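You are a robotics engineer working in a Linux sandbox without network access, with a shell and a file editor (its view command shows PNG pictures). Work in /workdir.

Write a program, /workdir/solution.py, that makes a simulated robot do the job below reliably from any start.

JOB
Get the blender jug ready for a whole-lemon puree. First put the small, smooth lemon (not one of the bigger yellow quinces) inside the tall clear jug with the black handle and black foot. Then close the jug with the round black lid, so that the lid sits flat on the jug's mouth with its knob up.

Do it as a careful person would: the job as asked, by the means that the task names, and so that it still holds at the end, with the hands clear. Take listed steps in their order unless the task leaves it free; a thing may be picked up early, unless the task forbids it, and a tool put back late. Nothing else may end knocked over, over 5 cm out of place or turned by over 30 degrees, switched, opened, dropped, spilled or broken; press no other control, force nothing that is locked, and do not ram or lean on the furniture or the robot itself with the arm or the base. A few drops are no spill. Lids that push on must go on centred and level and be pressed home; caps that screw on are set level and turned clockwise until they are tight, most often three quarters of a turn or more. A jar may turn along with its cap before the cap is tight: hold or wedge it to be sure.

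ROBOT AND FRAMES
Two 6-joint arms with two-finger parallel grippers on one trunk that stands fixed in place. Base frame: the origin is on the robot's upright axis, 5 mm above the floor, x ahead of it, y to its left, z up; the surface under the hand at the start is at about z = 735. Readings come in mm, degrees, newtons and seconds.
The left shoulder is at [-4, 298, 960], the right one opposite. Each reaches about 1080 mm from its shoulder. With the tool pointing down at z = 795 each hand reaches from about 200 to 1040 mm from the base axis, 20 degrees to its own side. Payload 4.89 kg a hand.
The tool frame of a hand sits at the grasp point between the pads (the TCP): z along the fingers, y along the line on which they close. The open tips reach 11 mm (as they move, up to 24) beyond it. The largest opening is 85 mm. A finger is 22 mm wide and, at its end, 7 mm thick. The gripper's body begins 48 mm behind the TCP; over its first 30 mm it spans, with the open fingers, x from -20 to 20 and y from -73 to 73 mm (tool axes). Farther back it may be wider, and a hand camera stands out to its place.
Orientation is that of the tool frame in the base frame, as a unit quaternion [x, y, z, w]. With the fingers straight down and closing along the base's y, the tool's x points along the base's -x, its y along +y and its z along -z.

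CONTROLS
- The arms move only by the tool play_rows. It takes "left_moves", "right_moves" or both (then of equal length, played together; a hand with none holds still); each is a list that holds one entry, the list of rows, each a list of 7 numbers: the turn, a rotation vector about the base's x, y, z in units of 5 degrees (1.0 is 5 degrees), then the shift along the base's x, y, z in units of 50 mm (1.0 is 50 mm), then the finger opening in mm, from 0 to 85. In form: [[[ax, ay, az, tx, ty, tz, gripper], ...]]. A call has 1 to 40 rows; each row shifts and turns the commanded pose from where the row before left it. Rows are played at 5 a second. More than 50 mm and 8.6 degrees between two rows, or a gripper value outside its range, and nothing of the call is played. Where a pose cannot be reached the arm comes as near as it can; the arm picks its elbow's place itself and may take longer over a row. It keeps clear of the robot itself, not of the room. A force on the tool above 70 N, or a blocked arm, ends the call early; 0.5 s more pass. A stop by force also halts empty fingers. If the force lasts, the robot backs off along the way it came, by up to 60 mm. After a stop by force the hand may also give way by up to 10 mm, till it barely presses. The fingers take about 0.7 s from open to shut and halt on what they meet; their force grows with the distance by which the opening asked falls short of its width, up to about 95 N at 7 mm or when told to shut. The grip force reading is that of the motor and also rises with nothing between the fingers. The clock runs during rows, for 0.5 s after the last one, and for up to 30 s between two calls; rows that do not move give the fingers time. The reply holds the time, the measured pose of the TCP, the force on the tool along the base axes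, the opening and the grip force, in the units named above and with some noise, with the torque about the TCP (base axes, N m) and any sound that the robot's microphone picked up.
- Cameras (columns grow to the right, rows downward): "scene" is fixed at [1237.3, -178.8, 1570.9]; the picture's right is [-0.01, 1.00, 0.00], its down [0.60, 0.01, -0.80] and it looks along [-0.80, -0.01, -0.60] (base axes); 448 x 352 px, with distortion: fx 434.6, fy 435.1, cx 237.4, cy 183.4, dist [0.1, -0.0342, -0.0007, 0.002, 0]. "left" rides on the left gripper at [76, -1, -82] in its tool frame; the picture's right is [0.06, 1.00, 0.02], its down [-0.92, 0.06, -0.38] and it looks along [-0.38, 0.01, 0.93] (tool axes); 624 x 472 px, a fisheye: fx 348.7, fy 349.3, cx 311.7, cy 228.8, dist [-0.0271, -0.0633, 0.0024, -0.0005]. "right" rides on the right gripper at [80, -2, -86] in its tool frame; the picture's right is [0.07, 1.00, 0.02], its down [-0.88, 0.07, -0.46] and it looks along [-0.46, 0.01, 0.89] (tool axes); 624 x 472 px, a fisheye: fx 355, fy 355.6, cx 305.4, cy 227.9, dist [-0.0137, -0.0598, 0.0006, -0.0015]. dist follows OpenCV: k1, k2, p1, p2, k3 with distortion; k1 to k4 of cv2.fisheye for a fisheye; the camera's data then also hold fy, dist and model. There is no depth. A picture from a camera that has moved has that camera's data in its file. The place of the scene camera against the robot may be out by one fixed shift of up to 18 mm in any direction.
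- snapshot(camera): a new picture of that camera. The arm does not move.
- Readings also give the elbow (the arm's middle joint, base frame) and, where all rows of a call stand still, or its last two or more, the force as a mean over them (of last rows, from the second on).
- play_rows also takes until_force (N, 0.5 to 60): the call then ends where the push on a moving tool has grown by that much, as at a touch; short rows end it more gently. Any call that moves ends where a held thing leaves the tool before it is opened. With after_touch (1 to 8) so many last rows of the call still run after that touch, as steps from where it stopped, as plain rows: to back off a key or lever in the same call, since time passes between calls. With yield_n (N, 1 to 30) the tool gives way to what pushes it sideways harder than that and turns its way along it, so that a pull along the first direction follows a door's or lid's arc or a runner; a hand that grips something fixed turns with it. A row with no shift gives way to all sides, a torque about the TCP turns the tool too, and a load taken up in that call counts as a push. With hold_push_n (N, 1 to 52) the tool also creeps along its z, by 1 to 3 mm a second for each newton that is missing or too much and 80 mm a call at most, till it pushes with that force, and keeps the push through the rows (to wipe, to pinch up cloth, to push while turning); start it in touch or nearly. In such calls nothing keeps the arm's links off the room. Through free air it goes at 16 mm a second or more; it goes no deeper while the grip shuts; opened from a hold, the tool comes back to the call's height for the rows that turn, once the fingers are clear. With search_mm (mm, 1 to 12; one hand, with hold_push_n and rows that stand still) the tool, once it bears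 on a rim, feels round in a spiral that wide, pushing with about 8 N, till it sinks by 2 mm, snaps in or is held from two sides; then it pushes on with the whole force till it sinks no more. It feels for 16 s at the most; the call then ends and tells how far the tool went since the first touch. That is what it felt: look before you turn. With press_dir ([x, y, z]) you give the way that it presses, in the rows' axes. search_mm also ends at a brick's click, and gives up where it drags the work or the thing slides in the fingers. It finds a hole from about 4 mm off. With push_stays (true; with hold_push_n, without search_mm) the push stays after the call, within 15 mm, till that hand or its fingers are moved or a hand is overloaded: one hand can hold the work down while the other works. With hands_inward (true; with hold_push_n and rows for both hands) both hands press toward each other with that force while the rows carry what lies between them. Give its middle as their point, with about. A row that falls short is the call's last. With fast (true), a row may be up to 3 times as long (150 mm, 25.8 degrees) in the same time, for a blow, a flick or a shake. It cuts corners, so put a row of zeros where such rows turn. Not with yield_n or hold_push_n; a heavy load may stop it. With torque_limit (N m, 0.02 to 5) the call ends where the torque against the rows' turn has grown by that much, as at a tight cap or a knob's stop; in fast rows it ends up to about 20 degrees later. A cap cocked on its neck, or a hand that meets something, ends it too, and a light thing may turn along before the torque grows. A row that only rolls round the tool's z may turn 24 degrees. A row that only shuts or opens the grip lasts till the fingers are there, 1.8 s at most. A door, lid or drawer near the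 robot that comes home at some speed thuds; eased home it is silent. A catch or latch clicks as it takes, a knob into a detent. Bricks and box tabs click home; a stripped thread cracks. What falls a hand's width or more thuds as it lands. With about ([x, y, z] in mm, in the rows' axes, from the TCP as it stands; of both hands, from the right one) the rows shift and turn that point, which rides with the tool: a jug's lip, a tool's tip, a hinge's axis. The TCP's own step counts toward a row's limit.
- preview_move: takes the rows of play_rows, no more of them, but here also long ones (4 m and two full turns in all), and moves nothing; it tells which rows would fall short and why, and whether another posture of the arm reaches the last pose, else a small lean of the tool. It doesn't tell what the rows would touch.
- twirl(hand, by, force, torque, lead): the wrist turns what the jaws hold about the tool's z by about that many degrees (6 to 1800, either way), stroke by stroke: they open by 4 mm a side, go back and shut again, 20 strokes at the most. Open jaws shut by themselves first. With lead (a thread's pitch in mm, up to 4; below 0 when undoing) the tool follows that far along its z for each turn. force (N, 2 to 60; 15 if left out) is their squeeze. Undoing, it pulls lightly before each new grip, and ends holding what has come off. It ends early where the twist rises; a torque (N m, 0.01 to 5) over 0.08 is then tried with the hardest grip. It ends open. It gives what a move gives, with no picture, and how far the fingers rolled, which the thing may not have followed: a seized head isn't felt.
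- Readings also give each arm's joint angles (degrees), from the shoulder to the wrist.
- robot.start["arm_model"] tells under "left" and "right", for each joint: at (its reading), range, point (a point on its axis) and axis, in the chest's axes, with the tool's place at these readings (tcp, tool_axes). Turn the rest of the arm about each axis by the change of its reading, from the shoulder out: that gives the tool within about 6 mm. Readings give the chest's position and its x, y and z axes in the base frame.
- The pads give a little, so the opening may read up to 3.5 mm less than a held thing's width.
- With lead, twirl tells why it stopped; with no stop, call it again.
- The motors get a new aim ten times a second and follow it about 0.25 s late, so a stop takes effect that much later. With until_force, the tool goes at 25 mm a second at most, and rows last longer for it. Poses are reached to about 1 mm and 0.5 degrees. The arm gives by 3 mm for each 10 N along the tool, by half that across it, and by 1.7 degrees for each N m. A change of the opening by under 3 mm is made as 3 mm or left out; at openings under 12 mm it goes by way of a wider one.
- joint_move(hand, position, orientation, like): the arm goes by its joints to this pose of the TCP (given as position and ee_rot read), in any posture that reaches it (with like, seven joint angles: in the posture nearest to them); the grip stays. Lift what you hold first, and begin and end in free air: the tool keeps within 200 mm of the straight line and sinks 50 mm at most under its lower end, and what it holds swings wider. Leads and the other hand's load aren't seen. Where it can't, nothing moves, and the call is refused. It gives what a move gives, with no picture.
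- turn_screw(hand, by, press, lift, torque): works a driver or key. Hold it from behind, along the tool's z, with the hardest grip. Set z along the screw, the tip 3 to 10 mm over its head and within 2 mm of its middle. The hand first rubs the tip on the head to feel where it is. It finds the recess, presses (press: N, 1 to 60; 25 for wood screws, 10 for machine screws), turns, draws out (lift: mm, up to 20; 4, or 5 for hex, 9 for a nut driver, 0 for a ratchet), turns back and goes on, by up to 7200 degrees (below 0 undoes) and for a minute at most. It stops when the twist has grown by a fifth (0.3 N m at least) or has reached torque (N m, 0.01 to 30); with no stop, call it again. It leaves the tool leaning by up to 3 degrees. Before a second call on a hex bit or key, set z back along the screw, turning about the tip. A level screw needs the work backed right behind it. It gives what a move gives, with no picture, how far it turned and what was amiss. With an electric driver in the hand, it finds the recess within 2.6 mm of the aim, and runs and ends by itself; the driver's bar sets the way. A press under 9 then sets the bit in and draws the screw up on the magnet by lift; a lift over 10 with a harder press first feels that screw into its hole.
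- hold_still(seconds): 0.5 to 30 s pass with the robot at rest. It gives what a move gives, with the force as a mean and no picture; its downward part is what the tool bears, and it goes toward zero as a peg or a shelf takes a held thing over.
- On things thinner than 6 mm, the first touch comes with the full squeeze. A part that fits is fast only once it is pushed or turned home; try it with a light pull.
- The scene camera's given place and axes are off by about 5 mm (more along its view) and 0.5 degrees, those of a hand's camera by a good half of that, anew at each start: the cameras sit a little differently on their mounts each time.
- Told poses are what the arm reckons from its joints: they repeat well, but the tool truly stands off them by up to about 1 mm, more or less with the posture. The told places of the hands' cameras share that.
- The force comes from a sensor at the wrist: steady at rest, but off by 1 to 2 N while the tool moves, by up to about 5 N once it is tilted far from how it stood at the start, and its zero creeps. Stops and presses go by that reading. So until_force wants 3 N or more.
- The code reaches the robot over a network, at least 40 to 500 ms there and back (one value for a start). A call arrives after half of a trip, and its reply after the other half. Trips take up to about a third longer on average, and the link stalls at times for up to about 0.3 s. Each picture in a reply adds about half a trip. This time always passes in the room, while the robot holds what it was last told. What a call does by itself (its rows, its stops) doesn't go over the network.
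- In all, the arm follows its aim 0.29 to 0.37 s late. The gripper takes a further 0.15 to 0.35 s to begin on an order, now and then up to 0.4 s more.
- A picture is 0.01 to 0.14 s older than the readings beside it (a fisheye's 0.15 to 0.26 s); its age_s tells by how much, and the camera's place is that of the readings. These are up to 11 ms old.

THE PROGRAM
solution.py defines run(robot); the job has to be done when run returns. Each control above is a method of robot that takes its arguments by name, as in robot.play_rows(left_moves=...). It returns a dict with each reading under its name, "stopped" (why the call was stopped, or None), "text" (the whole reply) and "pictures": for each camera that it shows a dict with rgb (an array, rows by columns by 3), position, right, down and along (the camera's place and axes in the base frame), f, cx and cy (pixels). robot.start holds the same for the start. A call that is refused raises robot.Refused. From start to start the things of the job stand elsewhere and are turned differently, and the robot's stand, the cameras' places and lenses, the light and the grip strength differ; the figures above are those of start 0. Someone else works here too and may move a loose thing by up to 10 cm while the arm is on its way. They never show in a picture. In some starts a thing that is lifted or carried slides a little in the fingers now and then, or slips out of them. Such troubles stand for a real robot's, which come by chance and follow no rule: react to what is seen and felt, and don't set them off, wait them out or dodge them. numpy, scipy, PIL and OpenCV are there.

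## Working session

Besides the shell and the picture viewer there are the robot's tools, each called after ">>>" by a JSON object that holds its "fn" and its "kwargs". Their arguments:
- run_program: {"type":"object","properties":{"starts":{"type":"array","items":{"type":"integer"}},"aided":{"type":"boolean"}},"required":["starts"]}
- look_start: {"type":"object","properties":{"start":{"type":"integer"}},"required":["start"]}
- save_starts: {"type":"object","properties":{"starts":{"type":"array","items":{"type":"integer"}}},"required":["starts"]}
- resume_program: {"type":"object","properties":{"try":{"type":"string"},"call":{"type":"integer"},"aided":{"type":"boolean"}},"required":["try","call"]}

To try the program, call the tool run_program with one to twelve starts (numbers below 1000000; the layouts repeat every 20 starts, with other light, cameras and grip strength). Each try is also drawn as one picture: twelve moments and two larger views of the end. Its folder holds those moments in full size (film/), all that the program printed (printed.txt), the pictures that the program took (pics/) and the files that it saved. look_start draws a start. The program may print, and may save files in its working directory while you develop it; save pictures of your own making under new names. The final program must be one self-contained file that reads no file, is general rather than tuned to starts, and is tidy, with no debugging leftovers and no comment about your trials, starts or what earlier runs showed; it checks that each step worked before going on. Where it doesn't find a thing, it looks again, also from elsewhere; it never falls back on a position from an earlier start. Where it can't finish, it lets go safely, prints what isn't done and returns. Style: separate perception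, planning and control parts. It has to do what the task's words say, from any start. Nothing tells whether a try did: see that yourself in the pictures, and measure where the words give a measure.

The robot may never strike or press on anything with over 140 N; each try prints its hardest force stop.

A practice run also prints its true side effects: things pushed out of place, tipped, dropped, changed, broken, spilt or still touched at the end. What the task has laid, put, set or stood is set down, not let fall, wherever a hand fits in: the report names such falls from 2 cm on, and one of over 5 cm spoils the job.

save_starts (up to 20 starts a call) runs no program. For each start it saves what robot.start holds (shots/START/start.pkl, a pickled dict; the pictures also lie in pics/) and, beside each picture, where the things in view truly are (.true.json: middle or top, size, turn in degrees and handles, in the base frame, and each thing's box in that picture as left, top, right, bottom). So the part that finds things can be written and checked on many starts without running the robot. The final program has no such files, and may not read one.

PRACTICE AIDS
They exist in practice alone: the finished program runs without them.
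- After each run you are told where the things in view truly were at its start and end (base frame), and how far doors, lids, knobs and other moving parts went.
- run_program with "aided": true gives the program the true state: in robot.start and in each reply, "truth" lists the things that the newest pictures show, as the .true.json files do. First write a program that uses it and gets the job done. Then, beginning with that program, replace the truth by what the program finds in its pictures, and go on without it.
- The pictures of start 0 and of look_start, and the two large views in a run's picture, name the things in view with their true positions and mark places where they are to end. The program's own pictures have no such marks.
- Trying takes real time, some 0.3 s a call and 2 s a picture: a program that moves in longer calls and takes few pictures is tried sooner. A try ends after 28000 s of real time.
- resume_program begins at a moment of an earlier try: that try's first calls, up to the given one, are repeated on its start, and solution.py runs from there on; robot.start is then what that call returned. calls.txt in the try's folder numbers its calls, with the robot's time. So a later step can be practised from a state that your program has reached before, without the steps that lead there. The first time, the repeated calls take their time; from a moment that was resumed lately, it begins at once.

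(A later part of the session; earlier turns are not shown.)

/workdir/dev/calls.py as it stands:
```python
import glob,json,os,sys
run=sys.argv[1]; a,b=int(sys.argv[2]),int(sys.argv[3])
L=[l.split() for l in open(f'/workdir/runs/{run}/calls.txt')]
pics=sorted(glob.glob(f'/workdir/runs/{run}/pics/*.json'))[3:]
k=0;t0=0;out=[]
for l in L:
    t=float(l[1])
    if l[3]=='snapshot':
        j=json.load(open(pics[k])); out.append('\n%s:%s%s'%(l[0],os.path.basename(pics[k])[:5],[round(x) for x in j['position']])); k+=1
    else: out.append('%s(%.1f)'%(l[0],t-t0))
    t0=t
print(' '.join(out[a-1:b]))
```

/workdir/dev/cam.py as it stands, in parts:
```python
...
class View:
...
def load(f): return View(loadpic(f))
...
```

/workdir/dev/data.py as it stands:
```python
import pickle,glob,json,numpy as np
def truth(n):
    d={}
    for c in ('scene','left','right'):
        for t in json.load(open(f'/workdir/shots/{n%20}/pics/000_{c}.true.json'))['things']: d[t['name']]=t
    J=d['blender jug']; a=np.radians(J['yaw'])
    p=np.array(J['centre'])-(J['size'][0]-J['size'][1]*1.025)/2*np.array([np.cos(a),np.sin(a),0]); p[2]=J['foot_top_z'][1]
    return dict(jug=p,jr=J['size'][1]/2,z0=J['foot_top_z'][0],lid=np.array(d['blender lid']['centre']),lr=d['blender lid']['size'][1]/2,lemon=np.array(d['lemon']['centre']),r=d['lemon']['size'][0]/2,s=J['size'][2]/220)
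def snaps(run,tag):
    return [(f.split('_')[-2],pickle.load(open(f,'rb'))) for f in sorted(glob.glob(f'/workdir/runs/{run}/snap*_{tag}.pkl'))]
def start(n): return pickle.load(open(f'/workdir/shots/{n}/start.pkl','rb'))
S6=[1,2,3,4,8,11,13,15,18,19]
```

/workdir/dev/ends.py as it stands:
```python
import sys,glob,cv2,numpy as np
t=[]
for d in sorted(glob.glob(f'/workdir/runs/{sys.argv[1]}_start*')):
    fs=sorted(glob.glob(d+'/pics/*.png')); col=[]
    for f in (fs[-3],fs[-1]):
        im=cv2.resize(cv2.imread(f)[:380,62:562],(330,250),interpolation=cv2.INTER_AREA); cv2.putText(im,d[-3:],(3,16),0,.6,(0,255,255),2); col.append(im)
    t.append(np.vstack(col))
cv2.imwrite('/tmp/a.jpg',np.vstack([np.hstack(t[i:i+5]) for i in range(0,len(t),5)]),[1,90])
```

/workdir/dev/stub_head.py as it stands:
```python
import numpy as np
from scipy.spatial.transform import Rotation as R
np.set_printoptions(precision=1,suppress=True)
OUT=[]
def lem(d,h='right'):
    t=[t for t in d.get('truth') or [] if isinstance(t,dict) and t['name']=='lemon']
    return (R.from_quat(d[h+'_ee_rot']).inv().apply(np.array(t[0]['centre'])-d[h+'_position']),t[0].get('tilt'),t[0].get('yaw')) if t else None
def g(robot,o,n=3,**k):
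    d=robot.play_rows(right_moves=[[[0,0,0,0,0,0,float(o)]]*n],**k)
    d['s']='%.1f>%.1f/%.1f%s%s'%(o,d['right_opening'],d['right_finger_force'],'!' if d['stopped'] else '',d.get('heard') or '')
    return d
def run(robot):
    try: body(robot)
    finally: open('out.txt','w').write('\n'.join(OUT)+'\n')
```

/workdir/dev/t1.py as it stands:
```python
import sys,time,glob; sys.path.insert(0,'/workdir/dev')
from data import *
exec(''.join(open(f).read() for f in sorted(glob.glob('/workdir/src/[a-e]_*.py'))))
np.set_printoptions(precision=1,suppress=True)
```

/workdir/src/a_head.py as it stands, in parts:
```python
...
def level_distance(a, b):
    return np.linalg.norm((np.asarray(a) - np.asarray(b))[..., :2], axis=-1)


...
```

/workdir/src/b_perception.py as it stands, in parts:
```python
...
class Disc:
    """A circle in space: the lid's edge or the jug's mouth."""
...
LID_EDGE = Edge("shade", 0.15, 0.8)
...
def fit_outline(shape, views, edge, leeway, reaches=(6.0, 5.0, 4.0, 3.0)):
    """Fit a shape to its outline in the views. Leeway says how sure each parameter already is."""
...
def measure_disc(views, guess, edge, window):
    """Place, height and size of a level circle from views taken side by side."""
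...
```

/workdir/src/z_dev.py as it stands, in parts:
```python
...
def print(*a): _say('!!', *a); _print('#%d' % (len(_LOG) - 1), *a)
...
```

>>> {"fn": "run_program", "kwargs": {"starts": [270,271,272,273,274,275,276,277,278,279]}}

```text
start 270: the program ran to its end; ended at 252 s after 118 calls; force stops 0; side effects: none; picture: runs/067_start270/film.png
truly, at the start (base frame, mm): lemon middle [745.0, -431.0, 718.0], turned -93.0 degrees; blender jug middle [576.0, 24.0, 787.0], turned -161.0 degrees; blender lid middle [491.0, 212.0, 709.0], turned 178.0 degrees; screw cap middle [643.0, 277.0, 816.0], turned 1.0 degrees; lid middle [764.0, 79.0, 904.0], turned 94.0 degrees; stock bottle middle [643.0, 277.0, 757.0], turned 1.0 degrees; pink rose middle [464.0, -290.0, 757.0], turned -93.0 degrees; measuring jug middle [752.0, 238.0, 758.0], turned 118.0 degrees; evening primrose flower middle [489.0, -323.0, 754.0], turned -91.0 degrees; mortar middle [475.0, 429.0, 736.0], turned -57.0 degrees; red rose middle [445.0, -323.0, 760.0], turned -93.0 degrees; mallow flower middle [516.0, -310.0, 744.0], turned -92.0 degrees; vinegar bottle middle [764.0, 79.0, 800.0], turned 94.0 degrees
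truly, at the end (base frame, mm): lemon middle [606.0, 51.0, 744.0], turned -7.0 degrees; blender jug middle [576.0, 24.0, 787.0], turned -161.0 degrees; blender lid middle [597.0, 31.0, 889.0], turned 160.0 degrees; open primrose flower middle [451.0, -453.0, 772.0], turned -93.0 degrees; mixing beaker middle [448.0, -449.0, 771.0], turned -155.0 degrees; peppermint sprig middle [441.0, -446.0, 760.0], turned -93.0 degrees; jar lid middle [456.0, 545.0, 734.0], turned -131.0 degrees; mortar middle [475.0, 429.0, 736.0], turned -57.0 degrees; lid middle [555.0, 530.0, 760.0], turned -35.0 degrees; red rose middle [445.0, -323.0, 760.0], turned -93.0 degrees; wooden spoon middle [470.0, -756.0, 842.0], turned 26.0 degrees; evening primrose flower middle [489.0, -323.0, 754.0], turned -91.0 degrees; white yarrow sprig middle [461.0, -381.0, 733.0], turned -91.0 degrees; pink rose middle [464.0, -290.0, 757.0], turned -93.0 degrees; salve jar middle [456.0, 545.0, 713.0], turned -131.0 degrees; pink yarrow sprig middle [444.0, -365.0, 725.0], turned -93.0 degrees
truly, parts that move: lid safety pin slides from 0 (shut) to 5 (open) mm: -0 at the start, -0 to -0 on the way, -0 at the end; spray button slides from 0 (shut) to 4 (open) mm: -0 at the start, -0 to -0 on the way, -0 at the end; dial turns from 0 (shut) to 355 (open) degrees: 0 at the start, 0 to 0 on the way, 0 at the end
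Trouble: the lid has moved.
Done: the lemon is in the jug and the lid sits flat on its mouth.

start 271: the program ran to its end; ended at 224 s after 119 calls; force stops 0; side effects: none; picture: runs/067_start271/film.png
truly, at the start (base frame, mm): lemon middle [691.0, -438.0, 742.0], turned -95.0 degrees; blender jug middle [465.0, 41.0, 812.0], turned -90.0 degrees; blender lid middle [465.0, 226.0, 732.0], turned -81.0 degrees; screw cap middle [703.0, 2.0, 835.0], turned -177.0 degrees; pink rose middle [408.0, -283.0, 782.0], turned -95.0 degrees; evening primrose flower middle [433.0, -317.0, 779.0], turned -93.0 degrees; measuring jug middle [720.0, 244.0, 788.0], turned 130.0 degrees; mallow flower middle [461.0, -305.0, 768.0], turned -95.0 degrees; red rose middle [388.0, -315.0, 785.0], turned -95.0 degrees; wilted primrose flower middle [432.0, -381.0, 763.0], turned -109.0 degrees; mint sprig middle [468.0, -313.0, 752.0], turned -96.0 degrees; short yarrow sprig middle [401.0, -305.0, 748.0], turned -95.0 degrees; stock bottle middle [703.0, 2.0, 778.0], turned -177.0 degrees; thyme sprig middle [483.0, -346.0, 746.0], turned -94.0 degrees; lemon balm sprig middle [460.0, -348.0, 756.0], turned -94.0 degrees; clover sprig middle [403.0, -321.0, 742.0], turned -95.0 degrees
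truly, at the end (base frame, mm): lemon middle [444.0, 57.0, 769.0], turned -11.0 degrees; blender jug middle [465.0, 41.0, 812.0], turned -90.0 degrees; blender lid middle [464.0, 65.0, 918.0], turned -42.0 degrees; open primrose flower middle [389.0, -450.0, 797.0], turned -95.0 degrees; mixing beaker middle [386.0, -445.0, 796.0], turned -157.0 degrees; peppermint sprig middle [379.0, -442.0, 785.0], turned -95.0 degrees; wooden spoon middle [397.0, -761.0, 870.0], turned 23.0 degrees; mortar middle [452.0, 428.0, 757.0], turned -81.0 degrees; red rose middle [388.0, -315.0, 785.0], turned -95.0 degrees; jar lid middle [447.0, 585.0, 758.0], turned -139.0 degrees; bunch of leaves middle [386.0, -445.0, 740.0], turned -95.0 degrees; evening primrose flower middle [433.0, -317.0, 779.0], turned -93.0 degrees; lid middle [578.0, 533.0, 785.0], turned -56.0 degrees; white yarrow sprig middle [402.0, -376.0, 757.0], turned -93.0 degrees; marigold sprig middle [425.0, -375.0, 754.0], turned -94.0 degrees; pink rose middle [408.0, -283.0, 782.0], turned -95.0 degrees
truly, parts that move: lid safety pin slides from 0 (shut) to 5 (open) mm: -0 at the start, -0 to -0 on the way, -0 at the end; spray button slides from 0 (shut) to 5 (open) mm: -0 at the start, -0 to -0 on the way, -0 at the end; dial turns from 0 (shut) to 355 (open) degrees: 0 at the start, 0 to 0 on the way, 0 at the end
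Trouble: the lid has moved.
Done: the lemon is in the jug and the lid sits flat on its mouth.

start 272: the program ran to its end; ended at 163 s after 87 calls; force stops 0; side effects: none; picture: runs/067_start272/film.png
truly, at the start (base frame, mm): lemon middle [699.0, -419.0, 724.0], turned -95.0 degrees; blender jug middle [649.0, 9.0, 793.0], turned -7.0 degrees; blender lid middle [499.0, 210.0, 714.0], turned -175.0 degrees; pink rose middle [420.0, -267.0, 764.0], turned -95.0 degrees
truly, at the end (base frame, mm): lemon middle [610.0, -3.0, 750.0], turned -30.0 degrees; blender jug middle [649.0, 8.0, 793.0], turned -7.0 degrees; blender lid middle [625.0, 11.0, 897.0], turned 180.0 degrees; open primrose flower middle [403.0, -432.0, 778.0], turned -95.0 degrees; mixing beaker middle [399.0, -427.0, 777.0], turned -157.0 degrees; peppermint sprig middle [392.0, -424.0, 766.0], turned -95.0 degrees; wooden spoon middle [411.0, -737.0, 849.0], turned 24.0 degrees; bunch of leaves middle [399.0, -427.0, 722.0], turned -95.0 degrees; red rose middle [401.0, -300.0, 766.0], turned -95.0 degrees; jar lid middle [481.0, 599.0, 740.0], turned -95.0 degrees; evening primrose flower middle [445.0, -301.0, 760.0], turned -92.0 degrees; white yarrow sprig middle [414.0, -359.0, 739.0], turned -92.0 degrees; wide cooking pot middle [440.0, -715.0, 802.0], turned -95.0 degrees; marigold sprig middle [437.0, -358.0, 736.0], turned -93.0 degrees; mortar middle [539.0, 446.0, 736.0], turned -62.0 degrees; rosebud sprig middle [455.0, -359.0, 738.0], turned -93.0 degrees
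truly, parts that move: lid safety pin slides from 0 (shut) to 5 (open) mm: -0 at the start, -0 to -0 on the way, -0 at the end; spray button slides from 0 (shut) to 5 (open) mm: -0 at the start, -0 to -0 on the way, -0 at the end; dial turns from 0 (shut) to 355 (open) degrees: 0 at the start, 0 to 0 on the way, 0 at the end; kitchen scale tare button slides from 0 (shut) to 2 (open) mm: -0 at the start, -0 to -0 on the way, -0 at the end
Done: the lemon is in the jug and the lid sits flat on its mouth.

start 273: the program ran to its end; ended at 176 s after 86 calls; force stops 0; side effects: none; picture: runs/067_start273/film.png
truly, at the start (base frame, mm): lemon middle [796.0, -267.0, 718.0], turned -85.0 degrees; blender jug middle [466.0, 159.0, 786.0], turned -145.0 degrees; blender lid middle [452.0, 343.0, 709.0], turned -9.0 degrees; jar lid middle [648.0, 276.0, 803.0], turned -86.0 degrees; lid safety pin middle [431.0, 134.0, 877.0], slid to -0.0 (shut 0.0, open 5.0); pink rose middle [503.0, -168.0, 757.0], turned -85.0 degrees; evening primrose flower middle [532.0, -196.0, 754.0], turned -83.0 degrees; mallow flower middle [557.0, -179.0, 743.0], turned -85.0 degrees; red rose middle [489.0, -202.0, 759.0], turned -85.0 degrees; screw cap middle [703.0, 155.0, 818.0], turned 167.0 degrees; measuring jug middle [730.0, 368.0, 759.0], turned 171.0 degrees; mint sprig middle [564.0, -187.0, 727.0], turned -86.0 degrees; short yarrow sprig middle [500.0, -190.0, 723.0], turned -85.0 degrees; thyme sprig middle [584.0, -215.0, 722.0], turned -84.0 degrees; lemon balm sprig middle [562.0, -220.0, 732.0], turned -84.0 degrees; pink yarrow sprig middle [493.0, -243.0, 725.0], turned -85.0 degrees
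truly, at the end (base frame, mm): lemon middle [472.0, 160.0, 744.0], turned -5.0 degrees; blender jug middle [470.0, 159.0, 786.0], turned -145.0 degrees; blender lid middle [492.0, 169.0, 887.0], turned -16.0 degrees; wooden spoon middle [572.0, -622.0, 841.0], turned 33.0 degrees; mortar middle [417.0, 550.0, 734.0], turned -77.0 degrees; open primrose flower middle [513.0, -329.0, 771.0], turned -85.0 degrees; mixing beaker middle [509.0, -325.0, 770.0], turned -147.0 degrees; peppermint sprig middle [502.0, -323.0, 759.0], turned -85.0 degrees; wide cooking pot middle [596.0, -596.0, 794.0], turned -85.0 degrees; jar lid middle [378.0, 673.0, 734.0], turned -69.0 degrees; salve jar middle [378.0, 673.0, 713.0], turned -69.0 degrees; lid middle [483.0, 742.0, 760.0], turned -56.0 degrees; left heat knob middle [497.0, -679.0, 717.0], turned to 0.0 degrees (shut 0.0, open 130.0); jar lid middle [648.0, 276.0, 803.0], turned -86.0 degrees; pestle middle [599.0, 539.0, 710.0], turned -91.0 degrees
truly, parts that move: lid safety pin slides from 0 (shut) to 5 (open) mm: -0 at the start, -0 to -0 on the way, -0 at the end; left heat knob turns from 0 (shut) to 130 (open) degrees: 0 at the start, 0 to 0 on the way, 0 at the end; spray button slides from 0 (shut) to 5 (open) mm: -0 at the start, -0 to -0 on the way, -0 at the end; dial turns from 0 (shut) to 355 (open) degrees: 0 at the start, 0 to 0 on the way, 0 at the end
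Done: the lemon is in the jug and the lid sits flat on its mouth.

start 274: the program ran to its end; ended at 190 s after 95 calls; force stops 0; side effects: none; picture: runs/067_start274/film.png
truly, at the start (base frame, mm): lemon middle [702.0, -344.0, 719.0], turned -87.0 degrees; blender jug middle [352.0, 52.0, 787.0], turned 93.0 degrees; blender lid middle [353.0, 278.0, 710.0], turned -122.0 degrees; lid safety pin middle [350.0, 95.0, 880.0], slid to -0.0 (shut 0.0, open 5.0); evening primrose flower middle [437.0, -262.0, 755.0], turned -85.0 degrees; pink rose middle [409.0, -233.0, 758.0], turned -87.0 degrees; red rose middle [394.0, -267.0, 761.0], turned -87.0 degrees; open primrose flower middle [413.0, -396.0, 773.0], turned -87.0 degrees; lemon balm sprig middle [467.0, -288.0, 733.0], turned -86.0 degrees; thyme sprig middle [489.0, -283.0, 723.0], turned -86.0 degrees; mint sprig middle [470.0, -254.0, 729.0], turned -88.0 degrees; crumpled tissue middle [653.0, -224.0, 720.0]; rosemary sprig middle [458.0, -313.0, 726.0], turned -86.0 degrees; rosebud sprig middle [456.0, -317.0, 733.0], turned -86.0 degrees; oval grater middle [553.0, -214.0, 712.0], turned -99.0 degrees; short yarrow sprig middle [405.0, -255.0, 725.0], turned -87.0 degrees
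truly, at the end (base frame, mm): lemon middle [375.0, 27.0, 745.0], turned -159.0 degrees; blender jug middle [352.0, 52.0, 787.0], turned 93.0 degrees; blender lid middle [352.0, 27.0, 890.0], turned -145.0 degrees; wooden spoon middle [463.0, -694.0, 843.0], turned 31.0 degrees; open primrose flower middle [413.0, -396.0, 773.0], turned -87.0 degrees; mixing beaker middle [409.0, -392.0, 772.0], turned -149.0 degrees; peppermint sprig middle [402.0, -389.0, 761.0], turned -87.0 degrees; screw cap middle [617.0, 466.0, 820.0], turned -48.0 degrees; mortar middle [399.0, 511.0, 731.0], turned -58.0 degrees; lid middle [479.0, 605.0, 761.0], turned -130.0 degrees; wide cooking pot middle [488.0, -668.0, 796.0], turned -87.0 degrees; jar lid middle [402.0, 634.0, 735.0], turned -103.0 degrees; red rose middle [394.0, -267.0, 761.0], turned -87.0 degrees; lavender oil bottle middle [479.0, 605.0, 729.0], turned -130.0 degrees; pestle middle [515.0, 479.0, 711.0], turned -117.0 degrees; white yarrow sprig middle [415.0, -323.0, 734.0], turned -85.0 degrees
truly, parts that move: lid safety pin slides from 0 (shut) to 5 (open) mm: -0 at the start, -0 to -0 on the way, -0 at the end; dial turns from 0 (shut) to 355 (open) degrees: 0 at the start, 0 to 0 on the way, 0 at the end; right heat knob turns from 0 (shut) to 130 (open) degrees: 0 at the start, 0 to 0 on the way, 0 at the end; left heat knob turns from 0 (shut) to 130 (open) degrees: 0 at the start, 0 to 0 on the way, 0 at the end; spray button slides from 0 (shut) to 4 (open) mm: -0 at the start, -0 to -0 on the way, -0 at the end
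Done: the lemon is in the jug and the lid sits flat on its mouth.

start 275: the program ran to its end; ended at 167 s after 87 calls; force stops 0; side effects: none; picture: runs/067_start275/film.png
truly, at the start (base frame, mm): lemon middle [762.0, -461.0, 785.0], turned -93.0 degrees; blender jug middle [555.0, 41.0, 860.0], turned -10.0 degrees; blender lid middle [565.0, 257.0, 775.0], turned 163.0 degrees; pink rose middle [455.0, -305.0, 828.0], turned -93.0 degrees; evening primrose flower middle [483.0, -340.0, 824.0], turned -91.0 degrees; red rose middle [435.0, -340.0, 830.0], turned -93.0 degrees; short yarrow sprig middle [449.0, -328.0, 791.0], turned -93.0 degrees; mint sprig middle [520.0, -335.0, 794.0], turned -94.0 degrees; clover sprig middle [451.0, -346.0, 785.0], turned -93.0 degrees; thyme sprig middle [537.0, -370.0, 790.0], turned -92.0 degrees; pink yarrow sprig middle [433.0, -386.0, 792.0], turned -93.0 degrees; lemon balm sprig middle [512.0, -372.0, 800.0], turned -93.0 degrees; white yarrow sprig middle [451.0, -404.0, 801.0], turned -91.0 degrees; rosemary sprig middle [500.0, -399.0, 793.0], turned -92.0 degrees; patterned bowl middle [481.0, -365.0, 782.0], turned -93.0 degrees; rosebud sprig middle [496.0, -403.0, 801.0], turned -90.0 degrees
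truly, at the end (base frame, mm): lemon middle [518.0, 25.0, 814.0], turned -19.0 degrees; blender jug middle [555.0, 41.0, 860.0], turned -10.0 degrees; blender lid middle [530.0, 44.0, 972.0], turned 144.0 degrees; open primrose flower middle [440.0, -483.0, 844.0], turned -93.0 degrees; peppermint sprig middle [429.0, -475.0, 830.0], turned -93.0 degrees; mixing beaker middle [436.0, -478.0, 842.0], turned -156.0 degrees; red rose middle [435.0, -340.0, 830.0], turned -93.0 degrees; mortar middle [501.0, 491.0, 801.0], turned -103.0 degrees; evening primrose flower middle [483.0, -340.0, 824.0], turned -91.0 degrees; pink rose middle [455.0, -305.0, 828.0], turned -93.0 degrees; white yarrow sprig middle [451.0, -404.0, 801.0], turned -91.0 degrees; pink yarrow sprig middle [433.0, -386.0, 792.0], turned -93.0 degrees; marigold sprig middle [477.0, -402.0, 798.0], turned -91.0 degrees; rosebud sprig middle [496.0, -403.0, 801.0], turned -90.0 degrees; rosemary sprig middle [500.0, -399.0, 793.0], turned -92.0 degrees; mallow flower middle [513.0, -326.0, 813.0], turned -93.0 degrees
truly, parts that move: spray button slides from 0 (shut) to 5 (open) mm: -0 at the start, -0 to -0 on the way, -0 at the end
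Done: the lemon is in the jug and the lid sits flat on its mouth.

start 276: the program ran to its end; ended at 171 s after 87 calls; force stops 0; side effects: none; picture: runs/067_start276/film.png
truly, at the start (base frame, mm): lemon middle [782.0, -417.0, 793.0], turned -91.0 degrees; blender jug middle [546.0, 28.0, 868.0], turned -91.0 degrees; blender lid middle [514.0, 248.0, 783.0], turned 134.0 degrees; pink rose middle [470.0, -274.0, 836.0], turned -91.0 degrees; red rose middle [452.0, -310.0, 839.0], turned -91.0 degrees; evening primrose flower middle [500.0, -308.0, 833.0], turned -89.0 degrees; mallow flower middle [529.0, -293.0, 821.0], turned -91.0 degrees; open primrose flower middle [463.0, -452.0, 852.0], turned -91.0 degrees; short yarrow sprig middle [465.0, -298.0, 799.0], turned -91.0 degrees; mint sprig middle [536.0, -302.0, 803.0], turned -92.0 degrees; pink yarrow sprig middle [452.0, -356.0, 801.0], turned -91.0 degrees; thyme sprig middle [554.0, -335.0, 799.0], turned -90.0 degrees; lemon balm sprig middle [530.0, -339.0, 808.0], turned -90.0 degrees; white yarrow sprig middle [471.0, -373.0, 810.0], turned -88.0 degrees; peppermint sprig middle [452.0, -445.0, 839.0], turned -91.0 degrees; mixing beaker middle [459.0, -448.0, 851.0], turned -153.0 degrees
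truly, at the end (base frame, mm): lemon middle [523.0, 49.0, 822.0], turned -2.0 degrees; blender jug middle [546.0, 28.0, 868.0], turned -91.0 degrees; blender lid middle [547.0, 53.0, 980.0], turned 118.0 degrees; open primrose flower middle [463.0, -452.0, 852.0], turned -91.0 degrees; peppermint sprig middle [452.0, -445.0, 839.0], turned -91.0 degrees; mixing beaker middle [459.0, -448.0, 851.0], turned -153.0 degrees; red rose middle [452.0, -310.0, 839.0], turned -91.0 degrees; mortar middle [514.0, 472.0, 809.0], turned -47.0 degrees; wooden spoon middle [495.0, -781.0, 930.0], turned 28.0 degrees; lid middle [583.0, 596.0, 839.0], turned -79.0 degrees; evening primrose flower middle [500.0, -308.0, 833.0], turned -89.0 degrees; white yarrow sprig middle [471.0, -373.0, 810.0], turned -88.0 degrees; pink rose middle [470.0, -274.0, 836.0], turned -91.0 degrees; jar lid middle [417.0, 668.0, 811.0], turned -60.0 degrees; pink yarrow sprig middle [452.0, -356.0, 801.0], turned -91.0 degrees; marigold sprig middle [496.0, -370.0, 807.0], turned -89.0 degrees
truly, parts that move: lid safety pin slides from 0 (shut) to 5 (open) mm: -0 at the start, -0 to -0 on the way, -0 at the end; spray button slides from 0 (shut) to 5 (open) mm: -0 at the start, -0 to -0 on the way, -0 at the end
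Done: the lemon is in the jug and the lid sits flat on its mouth.

start 277: the program ran to its end; ended at 195 s after 87 calls; force stops 0; side effects: none; picture: runs/067_start277/film.png
truly, at the start (base frame, mm): lemon middle [741.0, -408.0, 743.0], turned -92.0 degrees; blender jug middle [629.0, 70.0, 812.0], turned 175.0 degrees; blender lid middle [556.0, 275.0, 733.0], turned -19.0 degrees; pink rose middle [454.0, -269.0, 783.0], turned -92.0 degrees; evening primrose flower middle [480.0, -301.0, 779.0], turned -90.0 degrees; red rose middle [436.0, -302.0, 785.0], turned -92.0 degrees
truly, at the end (base frame, mm): lemon middle [660.0, 46.0, 770.0], turned 27.0 degrees; blender jug middle [629.0, 70.0, 812.0], turned 175.0 degrees; blender lid middle [652.0, 67.0, 917.0], turned -30.0 degrees; open primrose flower middle [444.0, -434.0, 797.0], turned -92.0 degrees; mixing beaker middle [440.0, -430.0, 796.0], turned -154.0 degrees; peppermint sprig middle [433.0, -427.0, 785.0], turned -92.0 degrees; jar lid middle [601.0, 533.0, 830.0], turned 120.0 degrees; wooden spoon middle [466.0, -741.0, 869.0], turned 26.0 degrees; mortar middle [492.0, 483.0, 757.0], turned -122.0 degrees; jar lid middle [441.0, 598.0, 759.0], turned -73.0 degrees; red rose middle [436.0, -302.0, 785.0], turned -92.0 degrees; evening primrose flower middle [480.0, -301.0, 779.0], turned -90.0 degrees; white yarrow sprig middle [452.0, -361.0, 758.0], turned -90.0 degrees; pink rose middle [454.0, -269.0, 783.0], turned -92.0 degrees; marigold sprig middle [476.0, -359.0, 755.0], turned -91.0 degrees; pink yarrow sprig middle [435.0, -345.0, 750.0], turned -92.0 degrees
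truly, parts that move: spray button slides from 0 (shut) to 5 (open) mm: -0 at the start, -0 to -0 on the way, -0 at the end; dial turns from 0 (shut) to 355 (open) degrees: 0 at the start, 0 to 0 on the way, 0 at the end; lid safety pin slides from 0 (shut) to 5 (open) mm: -0 at the start, -0 to -0 on the way, -0 at the end
Done: the lemon is in the jug and the lid sits flat on its mouth.

start 278: the program ran to its end; ended at 189 s after 87 calls; force stops 0; side effects: none; picture: runs/067_start278/film.png
truly, at the start (base frame, mm): lemon middle [759.0, -480.0, 820.0], turned -94.0 degrees; blender jug middle [515.0, 55.0, 897.0], turned -176.0 degrees; blender lid middle [595.0, 248.0, 809.0], turned 85.0 degrees
truly, at the end (base frame, mm): lemon middle [520.0, 44.0, 851.0], turned 1.0 degrees; blender jug middle [515.0, 54.0, 897.0], turned -176.0 degrees; blender lid middle [541.0, 56.0, 1013.0], turned 68.0 degrees; open primrose flower middle [429.0, -500.0, 880.0], turned -94.0 degrees; peppermint sprig middle [418.0, -491.0, 867.0], turned -94.0 degrees; mixing beaker middle [425.0, -495.0, 879.0], turned -156.0 degrees; red rose middle [425.0, -353.0, 867.0], turned -94.0 degrees; evening primrose flower middle [474.0, -353.0, 860.0], turned -92.0 degrees; pink rose middle [446.0, -317.0, 864.0], turned -94.0 degrees; bunch of leaves middle [425.0, -495.0, 818.0], turned -94.0 degrees; mortar middle [503.0, 509.0, 836.0], turned -70.0 degrees; white yarrow sprig middle [441.0, -418.0, 837.0], turned -91.0 degrees; pink yarrow sprig middle [422.0, -400.0, 827.0], turned -94.0 degrees; marigold sprig middle [467.0, -417.0, 833.0], turned -92.0 degrees; rosebud sprig middle [487.0, -417.0, 836.0], turned -92.0 degrees; mallow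 flower middle [505.0, -339.0, 849.0], turned -94.0 degrees
truly, parts that move: lid safety pin slides from 0 (shut) to 5 (open) mm: -0 at the start, -0 to -0 on the way, -0 at the end; spray button slides from 0 (shut) to 6 (open) mm: -0 at the start, -0 to -0 on the way, -0 at the end
Done: the lemon is in the jug and the lid sits flat on its mouth.

start 279: the program ran to its end; ended at 236 s after 119 calls; force stops 0; side effects: none; picture: runs/067_start279/film.png
truly, at the start (base frame, mm): lemon middle [718.0, -277.0, 714.0], turned -83.0 degrees; blender jug middle [453.0, 96.0, 782.0], turned -83.0 degrees; blender lid middle [352.0, 292.0, 705.0], turned 102.0 degrees; evening primrose flower middle [450.0, -213.0, 750.0], turned -82.0 degrees; pink rose middle [423.0, -193.0, 753.0], turned -86.0 degrees; red rose middle [408.0, -220.0, 756.0], turned -83.0 degrees; open primrose flower middle [435.0, -346.0, 767.0], turned -83.0 degrees; lemon balm sprig middle [481.0, -236.0, 728.0], turned -83.0 degrees; thyme sprig middle [502.0, -230.0, 719.0], turned -83.0 degrees; mint sprig middle [483.0, -202.0, 724.0], turned -84.0 degrees; mixing beaker middle [431.0, -343.0, 766.0], turned -145.0 degrees; peppermint sprig middle [424.0, -341.0, 756.0], turned -83.0 degrees; short yarrow sprig middle [418.0, -207.0, 720.0], turned -83.0 degrees; rosemary sprig middle [474.0, -262.0, 721.0], turned -83.0 degrees; rosebud sprig middle [472.0, -266.0, 728.0], turned -82.0 degrees; white yarrow sprig middle [433.0, -274.0, 729.0], turned -81.0 degrees
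truly, at the end (base frame, mm): lemon middle [430.0, 131.0, 740.0], turned -132.0 degrees; blender jug middle [452.0, 96.0, 782.0], turned -83.0 degrees; blender lid middle [451.0, 118.0, 884.0], turned 145.0 degrees; wooden spoon middle [503.0, -639.0, 838.0], turned 35.0 degrees; open primrose flower middle [435.0, -346.0, 767.0], turned -83.0 degrees; wide cooking pot middle [526.0, -612.0, 790.0], turned -83.0 degrees; mixing beaker middle [431.0, -343.0, 766.0], turned -145.0 degrees; peppermint sprig middle [424.0, -341.0, 756.0], turned -83.0 degrees; mortar middle [354.0, 579.0, 730.0], turned -101.0 degrees; lid middle [465.0, 636.0, 756.0], turned -143.0 degrees; screw cap middle [637.0, 542.0, 800.0], turned -106.0 degrees; pestle middle [500.0, 533.0, 706.0], turned -133.0 degrees; lavender oil bottle middle [465.0, 636.0, 724.0], turned -143.0 degrees; jar lid middle [269.0, 662.0, 730.0], turned -74.0 degrees; red rose middle [408.0, -220.0, 756.0], turned -83.0 degrees; white yarrow sprig middle [433.0, -274.0, 729.0], turned -81.0 degrees
truly, parts that move: left heat knob turns from 0 (shut) to 130 (open) degrees: 0 at the start, 0 to 0 on the way, 0 at the end; spray button slides from 0 (shut) to 5 (open) mm: -0 at the start, -0 to -0 on the way, -0 at the end; lid safety pin slides from 0 (shut) to 5 (open) mm: -0 at the start, -0 to -0 on the way, -0 at the end
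Trouble: the lid has moved.
Done: the lemon is in the jug and the lid sits flat on its mouth.
```

```bash
cd /workdir; python3 dev/ends.py 067; cd dev; python3 calls.py 067_start273 58 86; echo; python3 calls.py 067_start272 58 87; echo
cat > x1.py <<'E'
from t1 import *
import os
END={260:(469,23,1016),261:(672,67,1002),262:(555,5,1009),263:(480,96,886),264:(487,110,1024),265:(542,40,1001),266:(508,81,972),267:(440,53,914),268:(545,191,893),269:(456,51,968),
270:(597,31,889),271:(464,65,918),272:(625,11,897),273:(492,169,887),274:(352,27,890),275:(530,44,972),276:(547,53,980),277:(652,67,917),278:(541,56,1013),279:(451,118,884)}
for n,e in END.items():
    d=glob.glob(f'../runs/06[67]_start{n}')[0]; T=truth(n); vs=[]
    for f in sorted(glob.glob(d+'/pics/*.png'))[-2:]:
        p=json.load(open(f[:-3]+'json')); p['rgb']=cv2.imread(f)[...,::-1].copy(); vs.append(View(p))
    g=measure_disc(vs,Disc(np.array(e,float),T['lr']+1.2),LID_EDGE,25.)
    l=fit_outline(g,vs,LID_EDGE,[10,10,10,3,.15,.15],(8.,4.,2.))
    print(n,'tilt %.1f support %.2f | true height over seat %.1f, off the start axis %.1f'%(l.tilt,l.support,e[2]-T['jug'][2]-8*T['s'],level_distance(e,T['jug'])))
E
python3 x1.py
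```

```text
58:073_r[367, -170, 1142] 59(1.8) 60(3.7) 
61:076_l[370, 372, 861] 62(1.5) 63(2.4) 64(1.3) 
65:081_l[372, 372, 818] 66(1.9) 67(1.9) 68(1.7) 
69:086_l[371, 371, 845] 70(4.1) 
71:088_r[368, -170, 1142] 
72:089_l[413, 213, 1032] 73(1.6) 74(1.9) 75(17.3) 76(1.3) 77(1.9) 78(1.5) 79(2.1) 
80:099_l[388, 176, 1104] 81(2.2) 
82:102_l[434, 253, 1103] 83(2.3) 84(1.7) 85(3.0) 86(3.1)


58:075_r[508, -332, 1153] 59(2.0) 60(4.0) 
61:079_l[426, 253, 862] 62(1.4) 63(2.4) 64(1.3) 
65:083_l[429, 252, 820] 66(2.0) 67(1.8) 68(1.7) 
69:088_l[429, 252, 848] 70(4.4) 
71:091_r[508, -332, 1153] 
72:092_l[559, 59, 1038] 73(1.7) 74(2.0) 75(2.3) 76(1.3) 77(2.2) 78(1.5) 79(1.3) 80(2.2) 
81:102_l[533, 24, 1110] 82(2.1) 
83:105_l[586, 97, 1110] 84(4.8) 85(1.7) 86(1.7) 87(3.0)

260 tilt 0.2 support 0.98 | true height over seat 0.0, off the start axis 0.2
261 tilt 0.5 support 0.99 | true height over seat 0.2, off the start axis 1.1
262 tilt 0.7 support 0.99 | true height over seat 0.0, off the start axis 1.8
263 tilt 0.8 support 0.97 | true height over seat 0.0, off the start axis 2.4
264 tilt 0.5 support 0.99 | true height over seat -1.0, off the start axis 1.1
265 tilt 0.1 support 0.99 | true height over seat -0.9, off the start axis 0.6
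266 tilt 0.3 support 1.00 | true height over seat -0.7, off the start axis 0.7
267 tilt 0.6 support 0.99 | true height over seat -0.2, off the start axis 2.1
268 tilt 0.7 support 0.96 | true height over seat -1.0, off the start axis 1.6
269 tilt 0.4 support 0.95 | true height over seat -0.6, off the start axis 1.6
270 tilt 0.3 support 0.97 | true height over seat -1.0, off the start axis 1.3
271 tilt 0.5 support 0.97 | true height over seat -0.2, off the start axis 1.0
272 tilt 0.3 support 0.98 | true height over seat -0.1, off the start axis 1.0
273 tilt 0.9 support 0.97 | true height over seat -0.9, off the start axis 7.6
274 tilt 0.9 support 0.98 | true height over seat -1.0, off the start axis 2.0
275 tilt 0.5 support 0.97 | true height over seat -0.7, off the start axis 1.5
276 tilt 0.5 support 0.97 | true height over seat -0.6, off the start axis 0.9
277 tilt 0.5 support 1.00 | true height over seat -0.1, off the start axis 1.2
278 tilt 0.3 support 0.97 | true height over seat 0.1, off the start axis 0.8
279 tilt 0.3 support 0.96 | true height over seat 0.1, off the start axis 1.5
```

View /tmp/a.jpg

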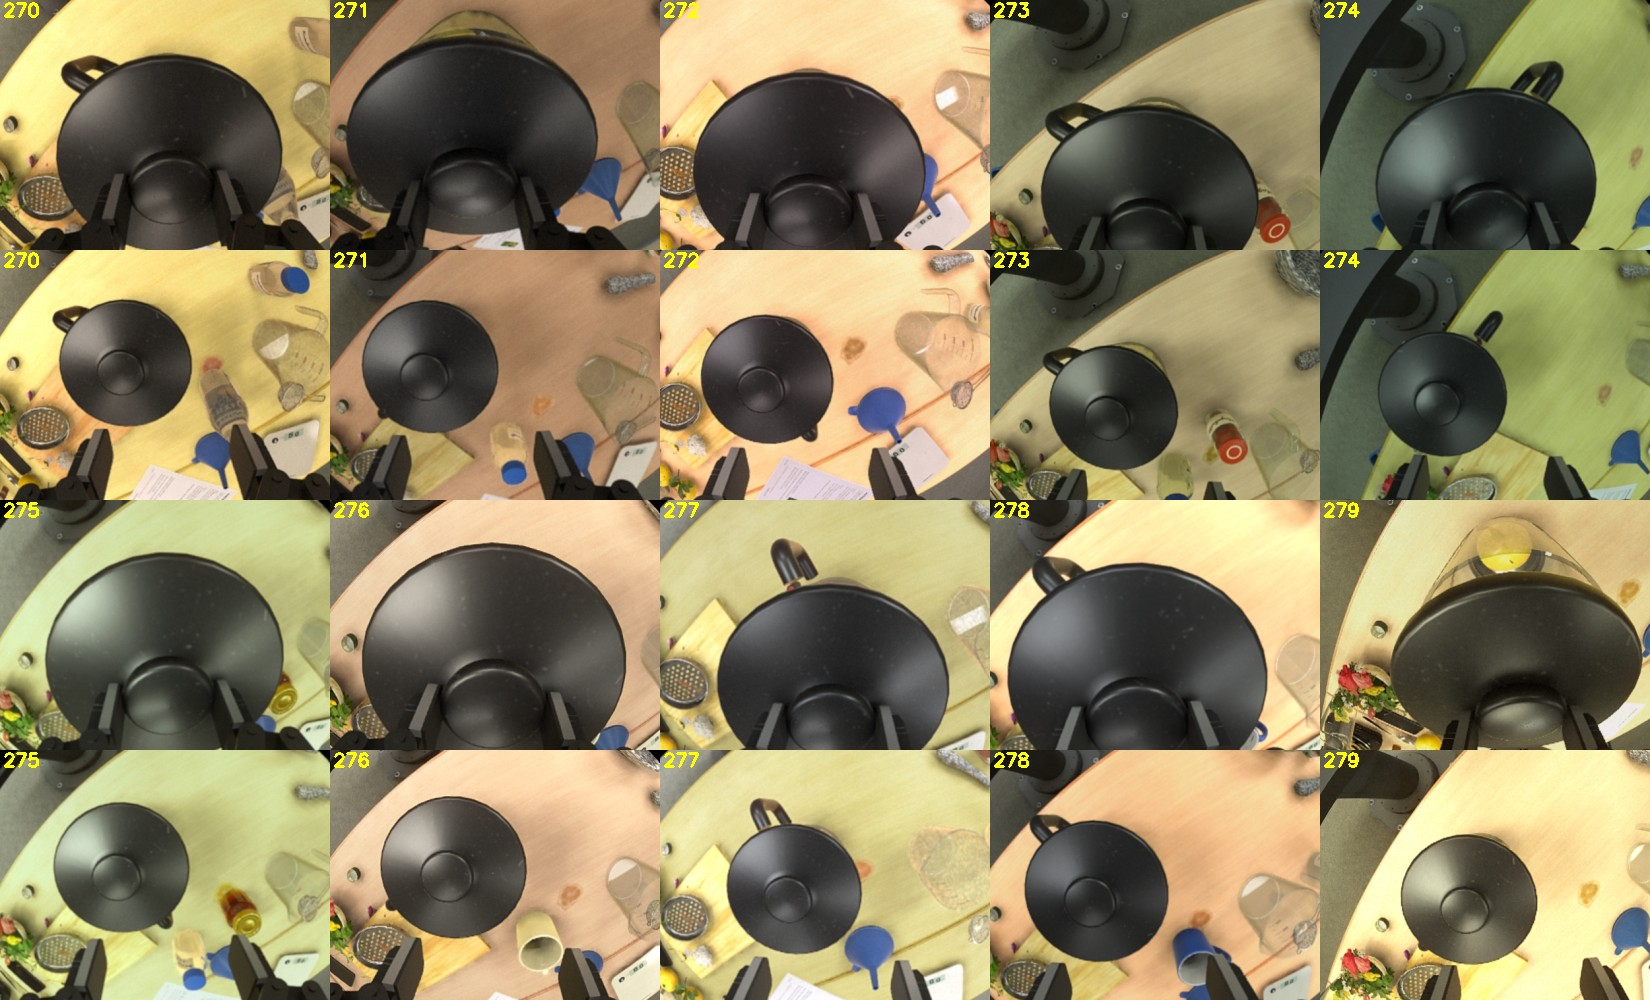

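View /workdir/runs/067_start273/film.png

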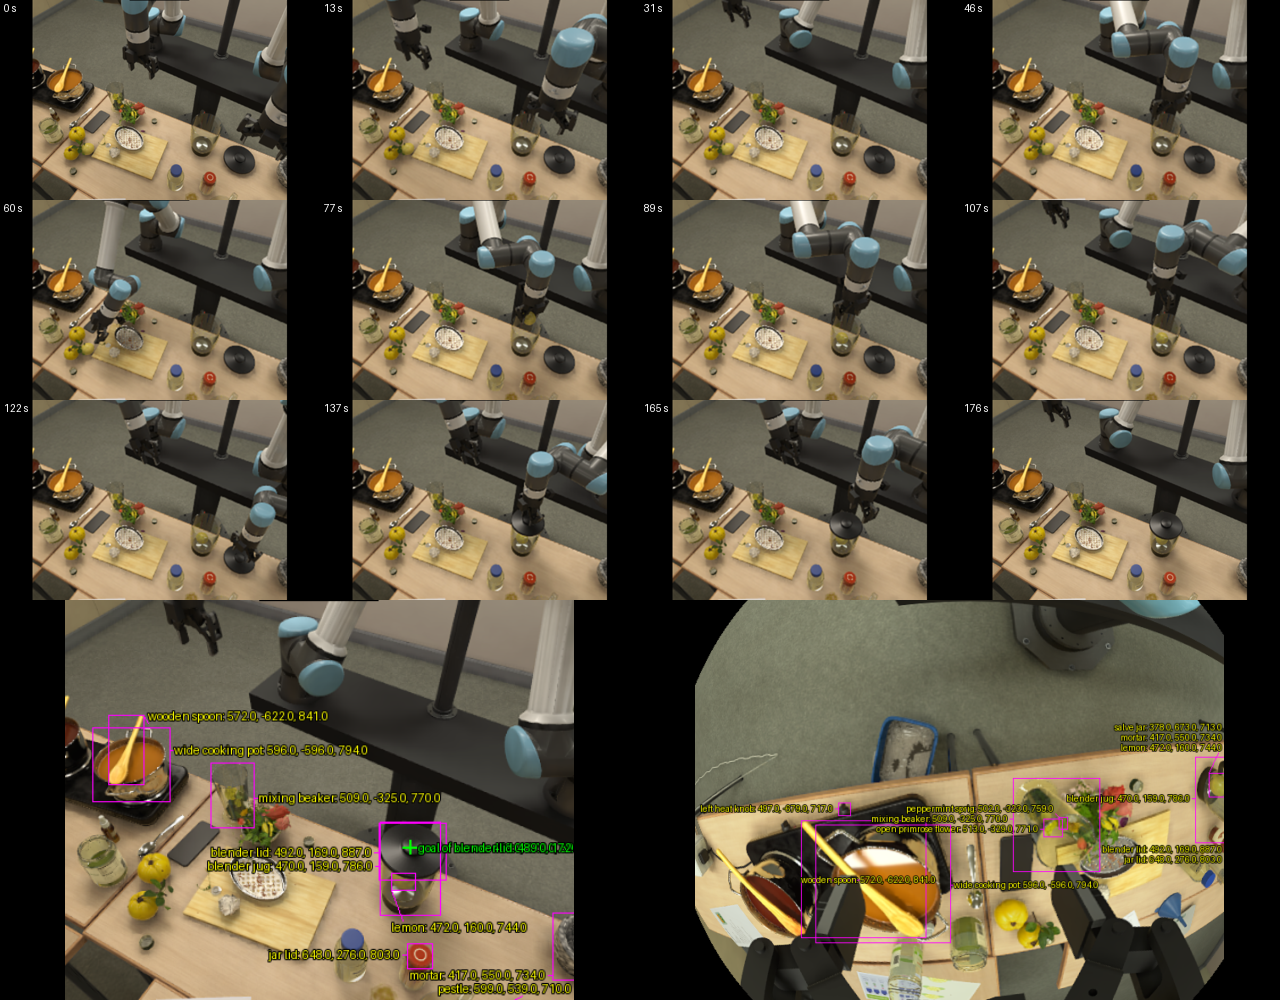

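```bash
cd /workdir; cat dev/stub_head.py > solution.py; cat >> solution.py <<'E'
def show(tag,robot,d):
    s=robot.snapshot(camera='right')
    T=[(t['name'][8:],t['centre'],t.get('tilt')) for t in s.get('truth') or [] if isinstance(t,dict) and t['name'].startswith('blender')]
    OUT.append('%s %s F %s T %s %s %s'%(tag,d['left_position'],d['left_contact_force'],d['left_torque'],(d.get('stopped') or '')[:18],T))
def mv(robot,x,y,z,n=1,**k):
    return robot.play_rows(left_moves=[[[0,0,0,x/50/n,y/50/n,z/50/n,0.]]*n+([] if k else [[0,0,0,0,0,0,0.]]*2)],**k)
def body(robot):
    d=robot.start; show('start',robot,d)
    p0=np.array(d['left_position'])
    d=mv(robot,0,0,0,8,hold_push_n=20,press_dir=[0,0,-1]); show('press',robot,d)
    for dx,dy in ((0,0),(0,0),(2,0),(-2,0),(0,2),(0,-2),(4,0),(-4,0),(0,4),(0,-4),(7,0),(-7,0),(0,7)):
        p=np.array(d['left_position']); d=mv(robot,0,0,p0[2]+22-p[2],3)
        p=np.array(d['left_position']); d=mv(robot,p0[0]+dx-p[0],p0[1]+dy-p[1],0)
        d=mv(robot,0,0,-35,7,until_force=5); show('probe %d %d'%(dx,dy),robot,d)
        d=mv(robot,0,0,0,8,hold_push_n=20,press_dir=[0,0,-1]); show('    press',robot,d)
    print(' '*2500)
E
```

```text
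(no output)
```

>>> {"fn": "resume_program", "kwargs": {"try": "067_start273", "call": 74, "aided": true}}

```text
start 273: the program ran to its end; ended at 236 s after 81 calls; force stops 0; side effects: blender lid is still touched; picture: runs/068_start273/film.png
truly, at the start (base frame, mm): lemon middle [796.0, -267.0, 718.0], turned -85.0 degrees; blender jug middle [466.0, 159.0, 786.0], turned -145.0 degrees; blender lid middle [452.0, 343.0, 709.0], turned -9.0 degrees; jar lid middle [648.0, 276.0, 803.0], turned -86.0 degrees; lid safety pin middle [431.0, 134.0, 877.0], slid to -0.0 (shut 0.0, open 5.0); pink rose middle [503.0, -168.0, 757.0], turned -85.0 degrees; evening primrose flower middle [532.0, -196.0, 754.0], turned -83.0 degrees; mallow flower middle [557.0, -179.0, 743.0], turned -85.0 degrees; red rose middle [489.0, -202.0, 759.0], turned -85.0 degrees; screw cap middle [703.0, 155.0, 818.0], turned 167.0 degrees; measuring jug middle [730.0, 368.0, 759.0], turned 171.0 degrees; mint sprig middle [564.0, -187.0, 727.0], turned -86.0 degrees; short yarrow sprig middle [500.0, -190.0, 723.0], turned -85.0 degrees; thyme sprig middle [584.0, -215.0, 722.0], turned -84.0 degrees; lemon balm sprig middle [562.0, -220.0, 732.0], turned -84.0 degrees; pink yarrow sprig middle [493.0, -243.0, 725.0], turned -85.0 degrees
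truly, at the end (base frame, mm): lemon middle [468.0, 160.0, 745.0], turned -3.0 degrees; blender jug middle [466.0, 159.0, 786.0], turned -144.0 degrees; blender lid middle [486.0, 180.0, 894.0], turned -15.0 degrees; lid safety pin middle [431.0, 135.0, 878.0], slid to -0.0 (shut 0.0, open 5.0); jar lid middle [648.0, 276.0, 803.0], turned -86.0 degrees; screw cap middle [703.0, 155.0, 818.0], turned 167.0 degrees; jam jar middle [648.0, 276.0, 747.0], turned -86.0 degrees; stock bottle middle [703.0, 155.0, 758.0], turned 167.0 degrees; pink rose middle [503.0, -168.0, 757.0], turned -85.0 degrees; red rose middle [489.0, -202.0, 759.0], turned -85.0 degrees; evening primrose flower middle [532.0, -196.0, 754.0], turned -83.0 degrees; mallow flower middle [557.0, -179.0, 743.0], turned -85.0 degrees; short yarrow sprig middle [500.0, -190.0, 723.0], turned -85.0 degrees; pink yarrow sprig middle [493.0, -243.0, 725.0], turned -85.0 degrees; measuring jug middle [730.0, 368.0, 759.0], turned 171.0 degrees; wilted primrose flower middle [541.0, -256.0, 738.0], turned -97.0 degrees
truly, parts that move: lid safety pin slides from 0 (shut) to 5 (open) mm: -0 at the start, -0 to 3.5 on the way, -0 at the end; left heat knob turns from 0 (shut) to 130 (open) degrees: 0 at the start, 0 to 0 on the way, 0 at the end; spray button slides from 0 (shut) to 5 (open) mm: -0 at the start, -0 to -0 on the way, -0 at the end; dial turns from 0 (shut) to 355 (open) degrees: 0 at the start, 0 to 0 on the way, 0 at the end
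```

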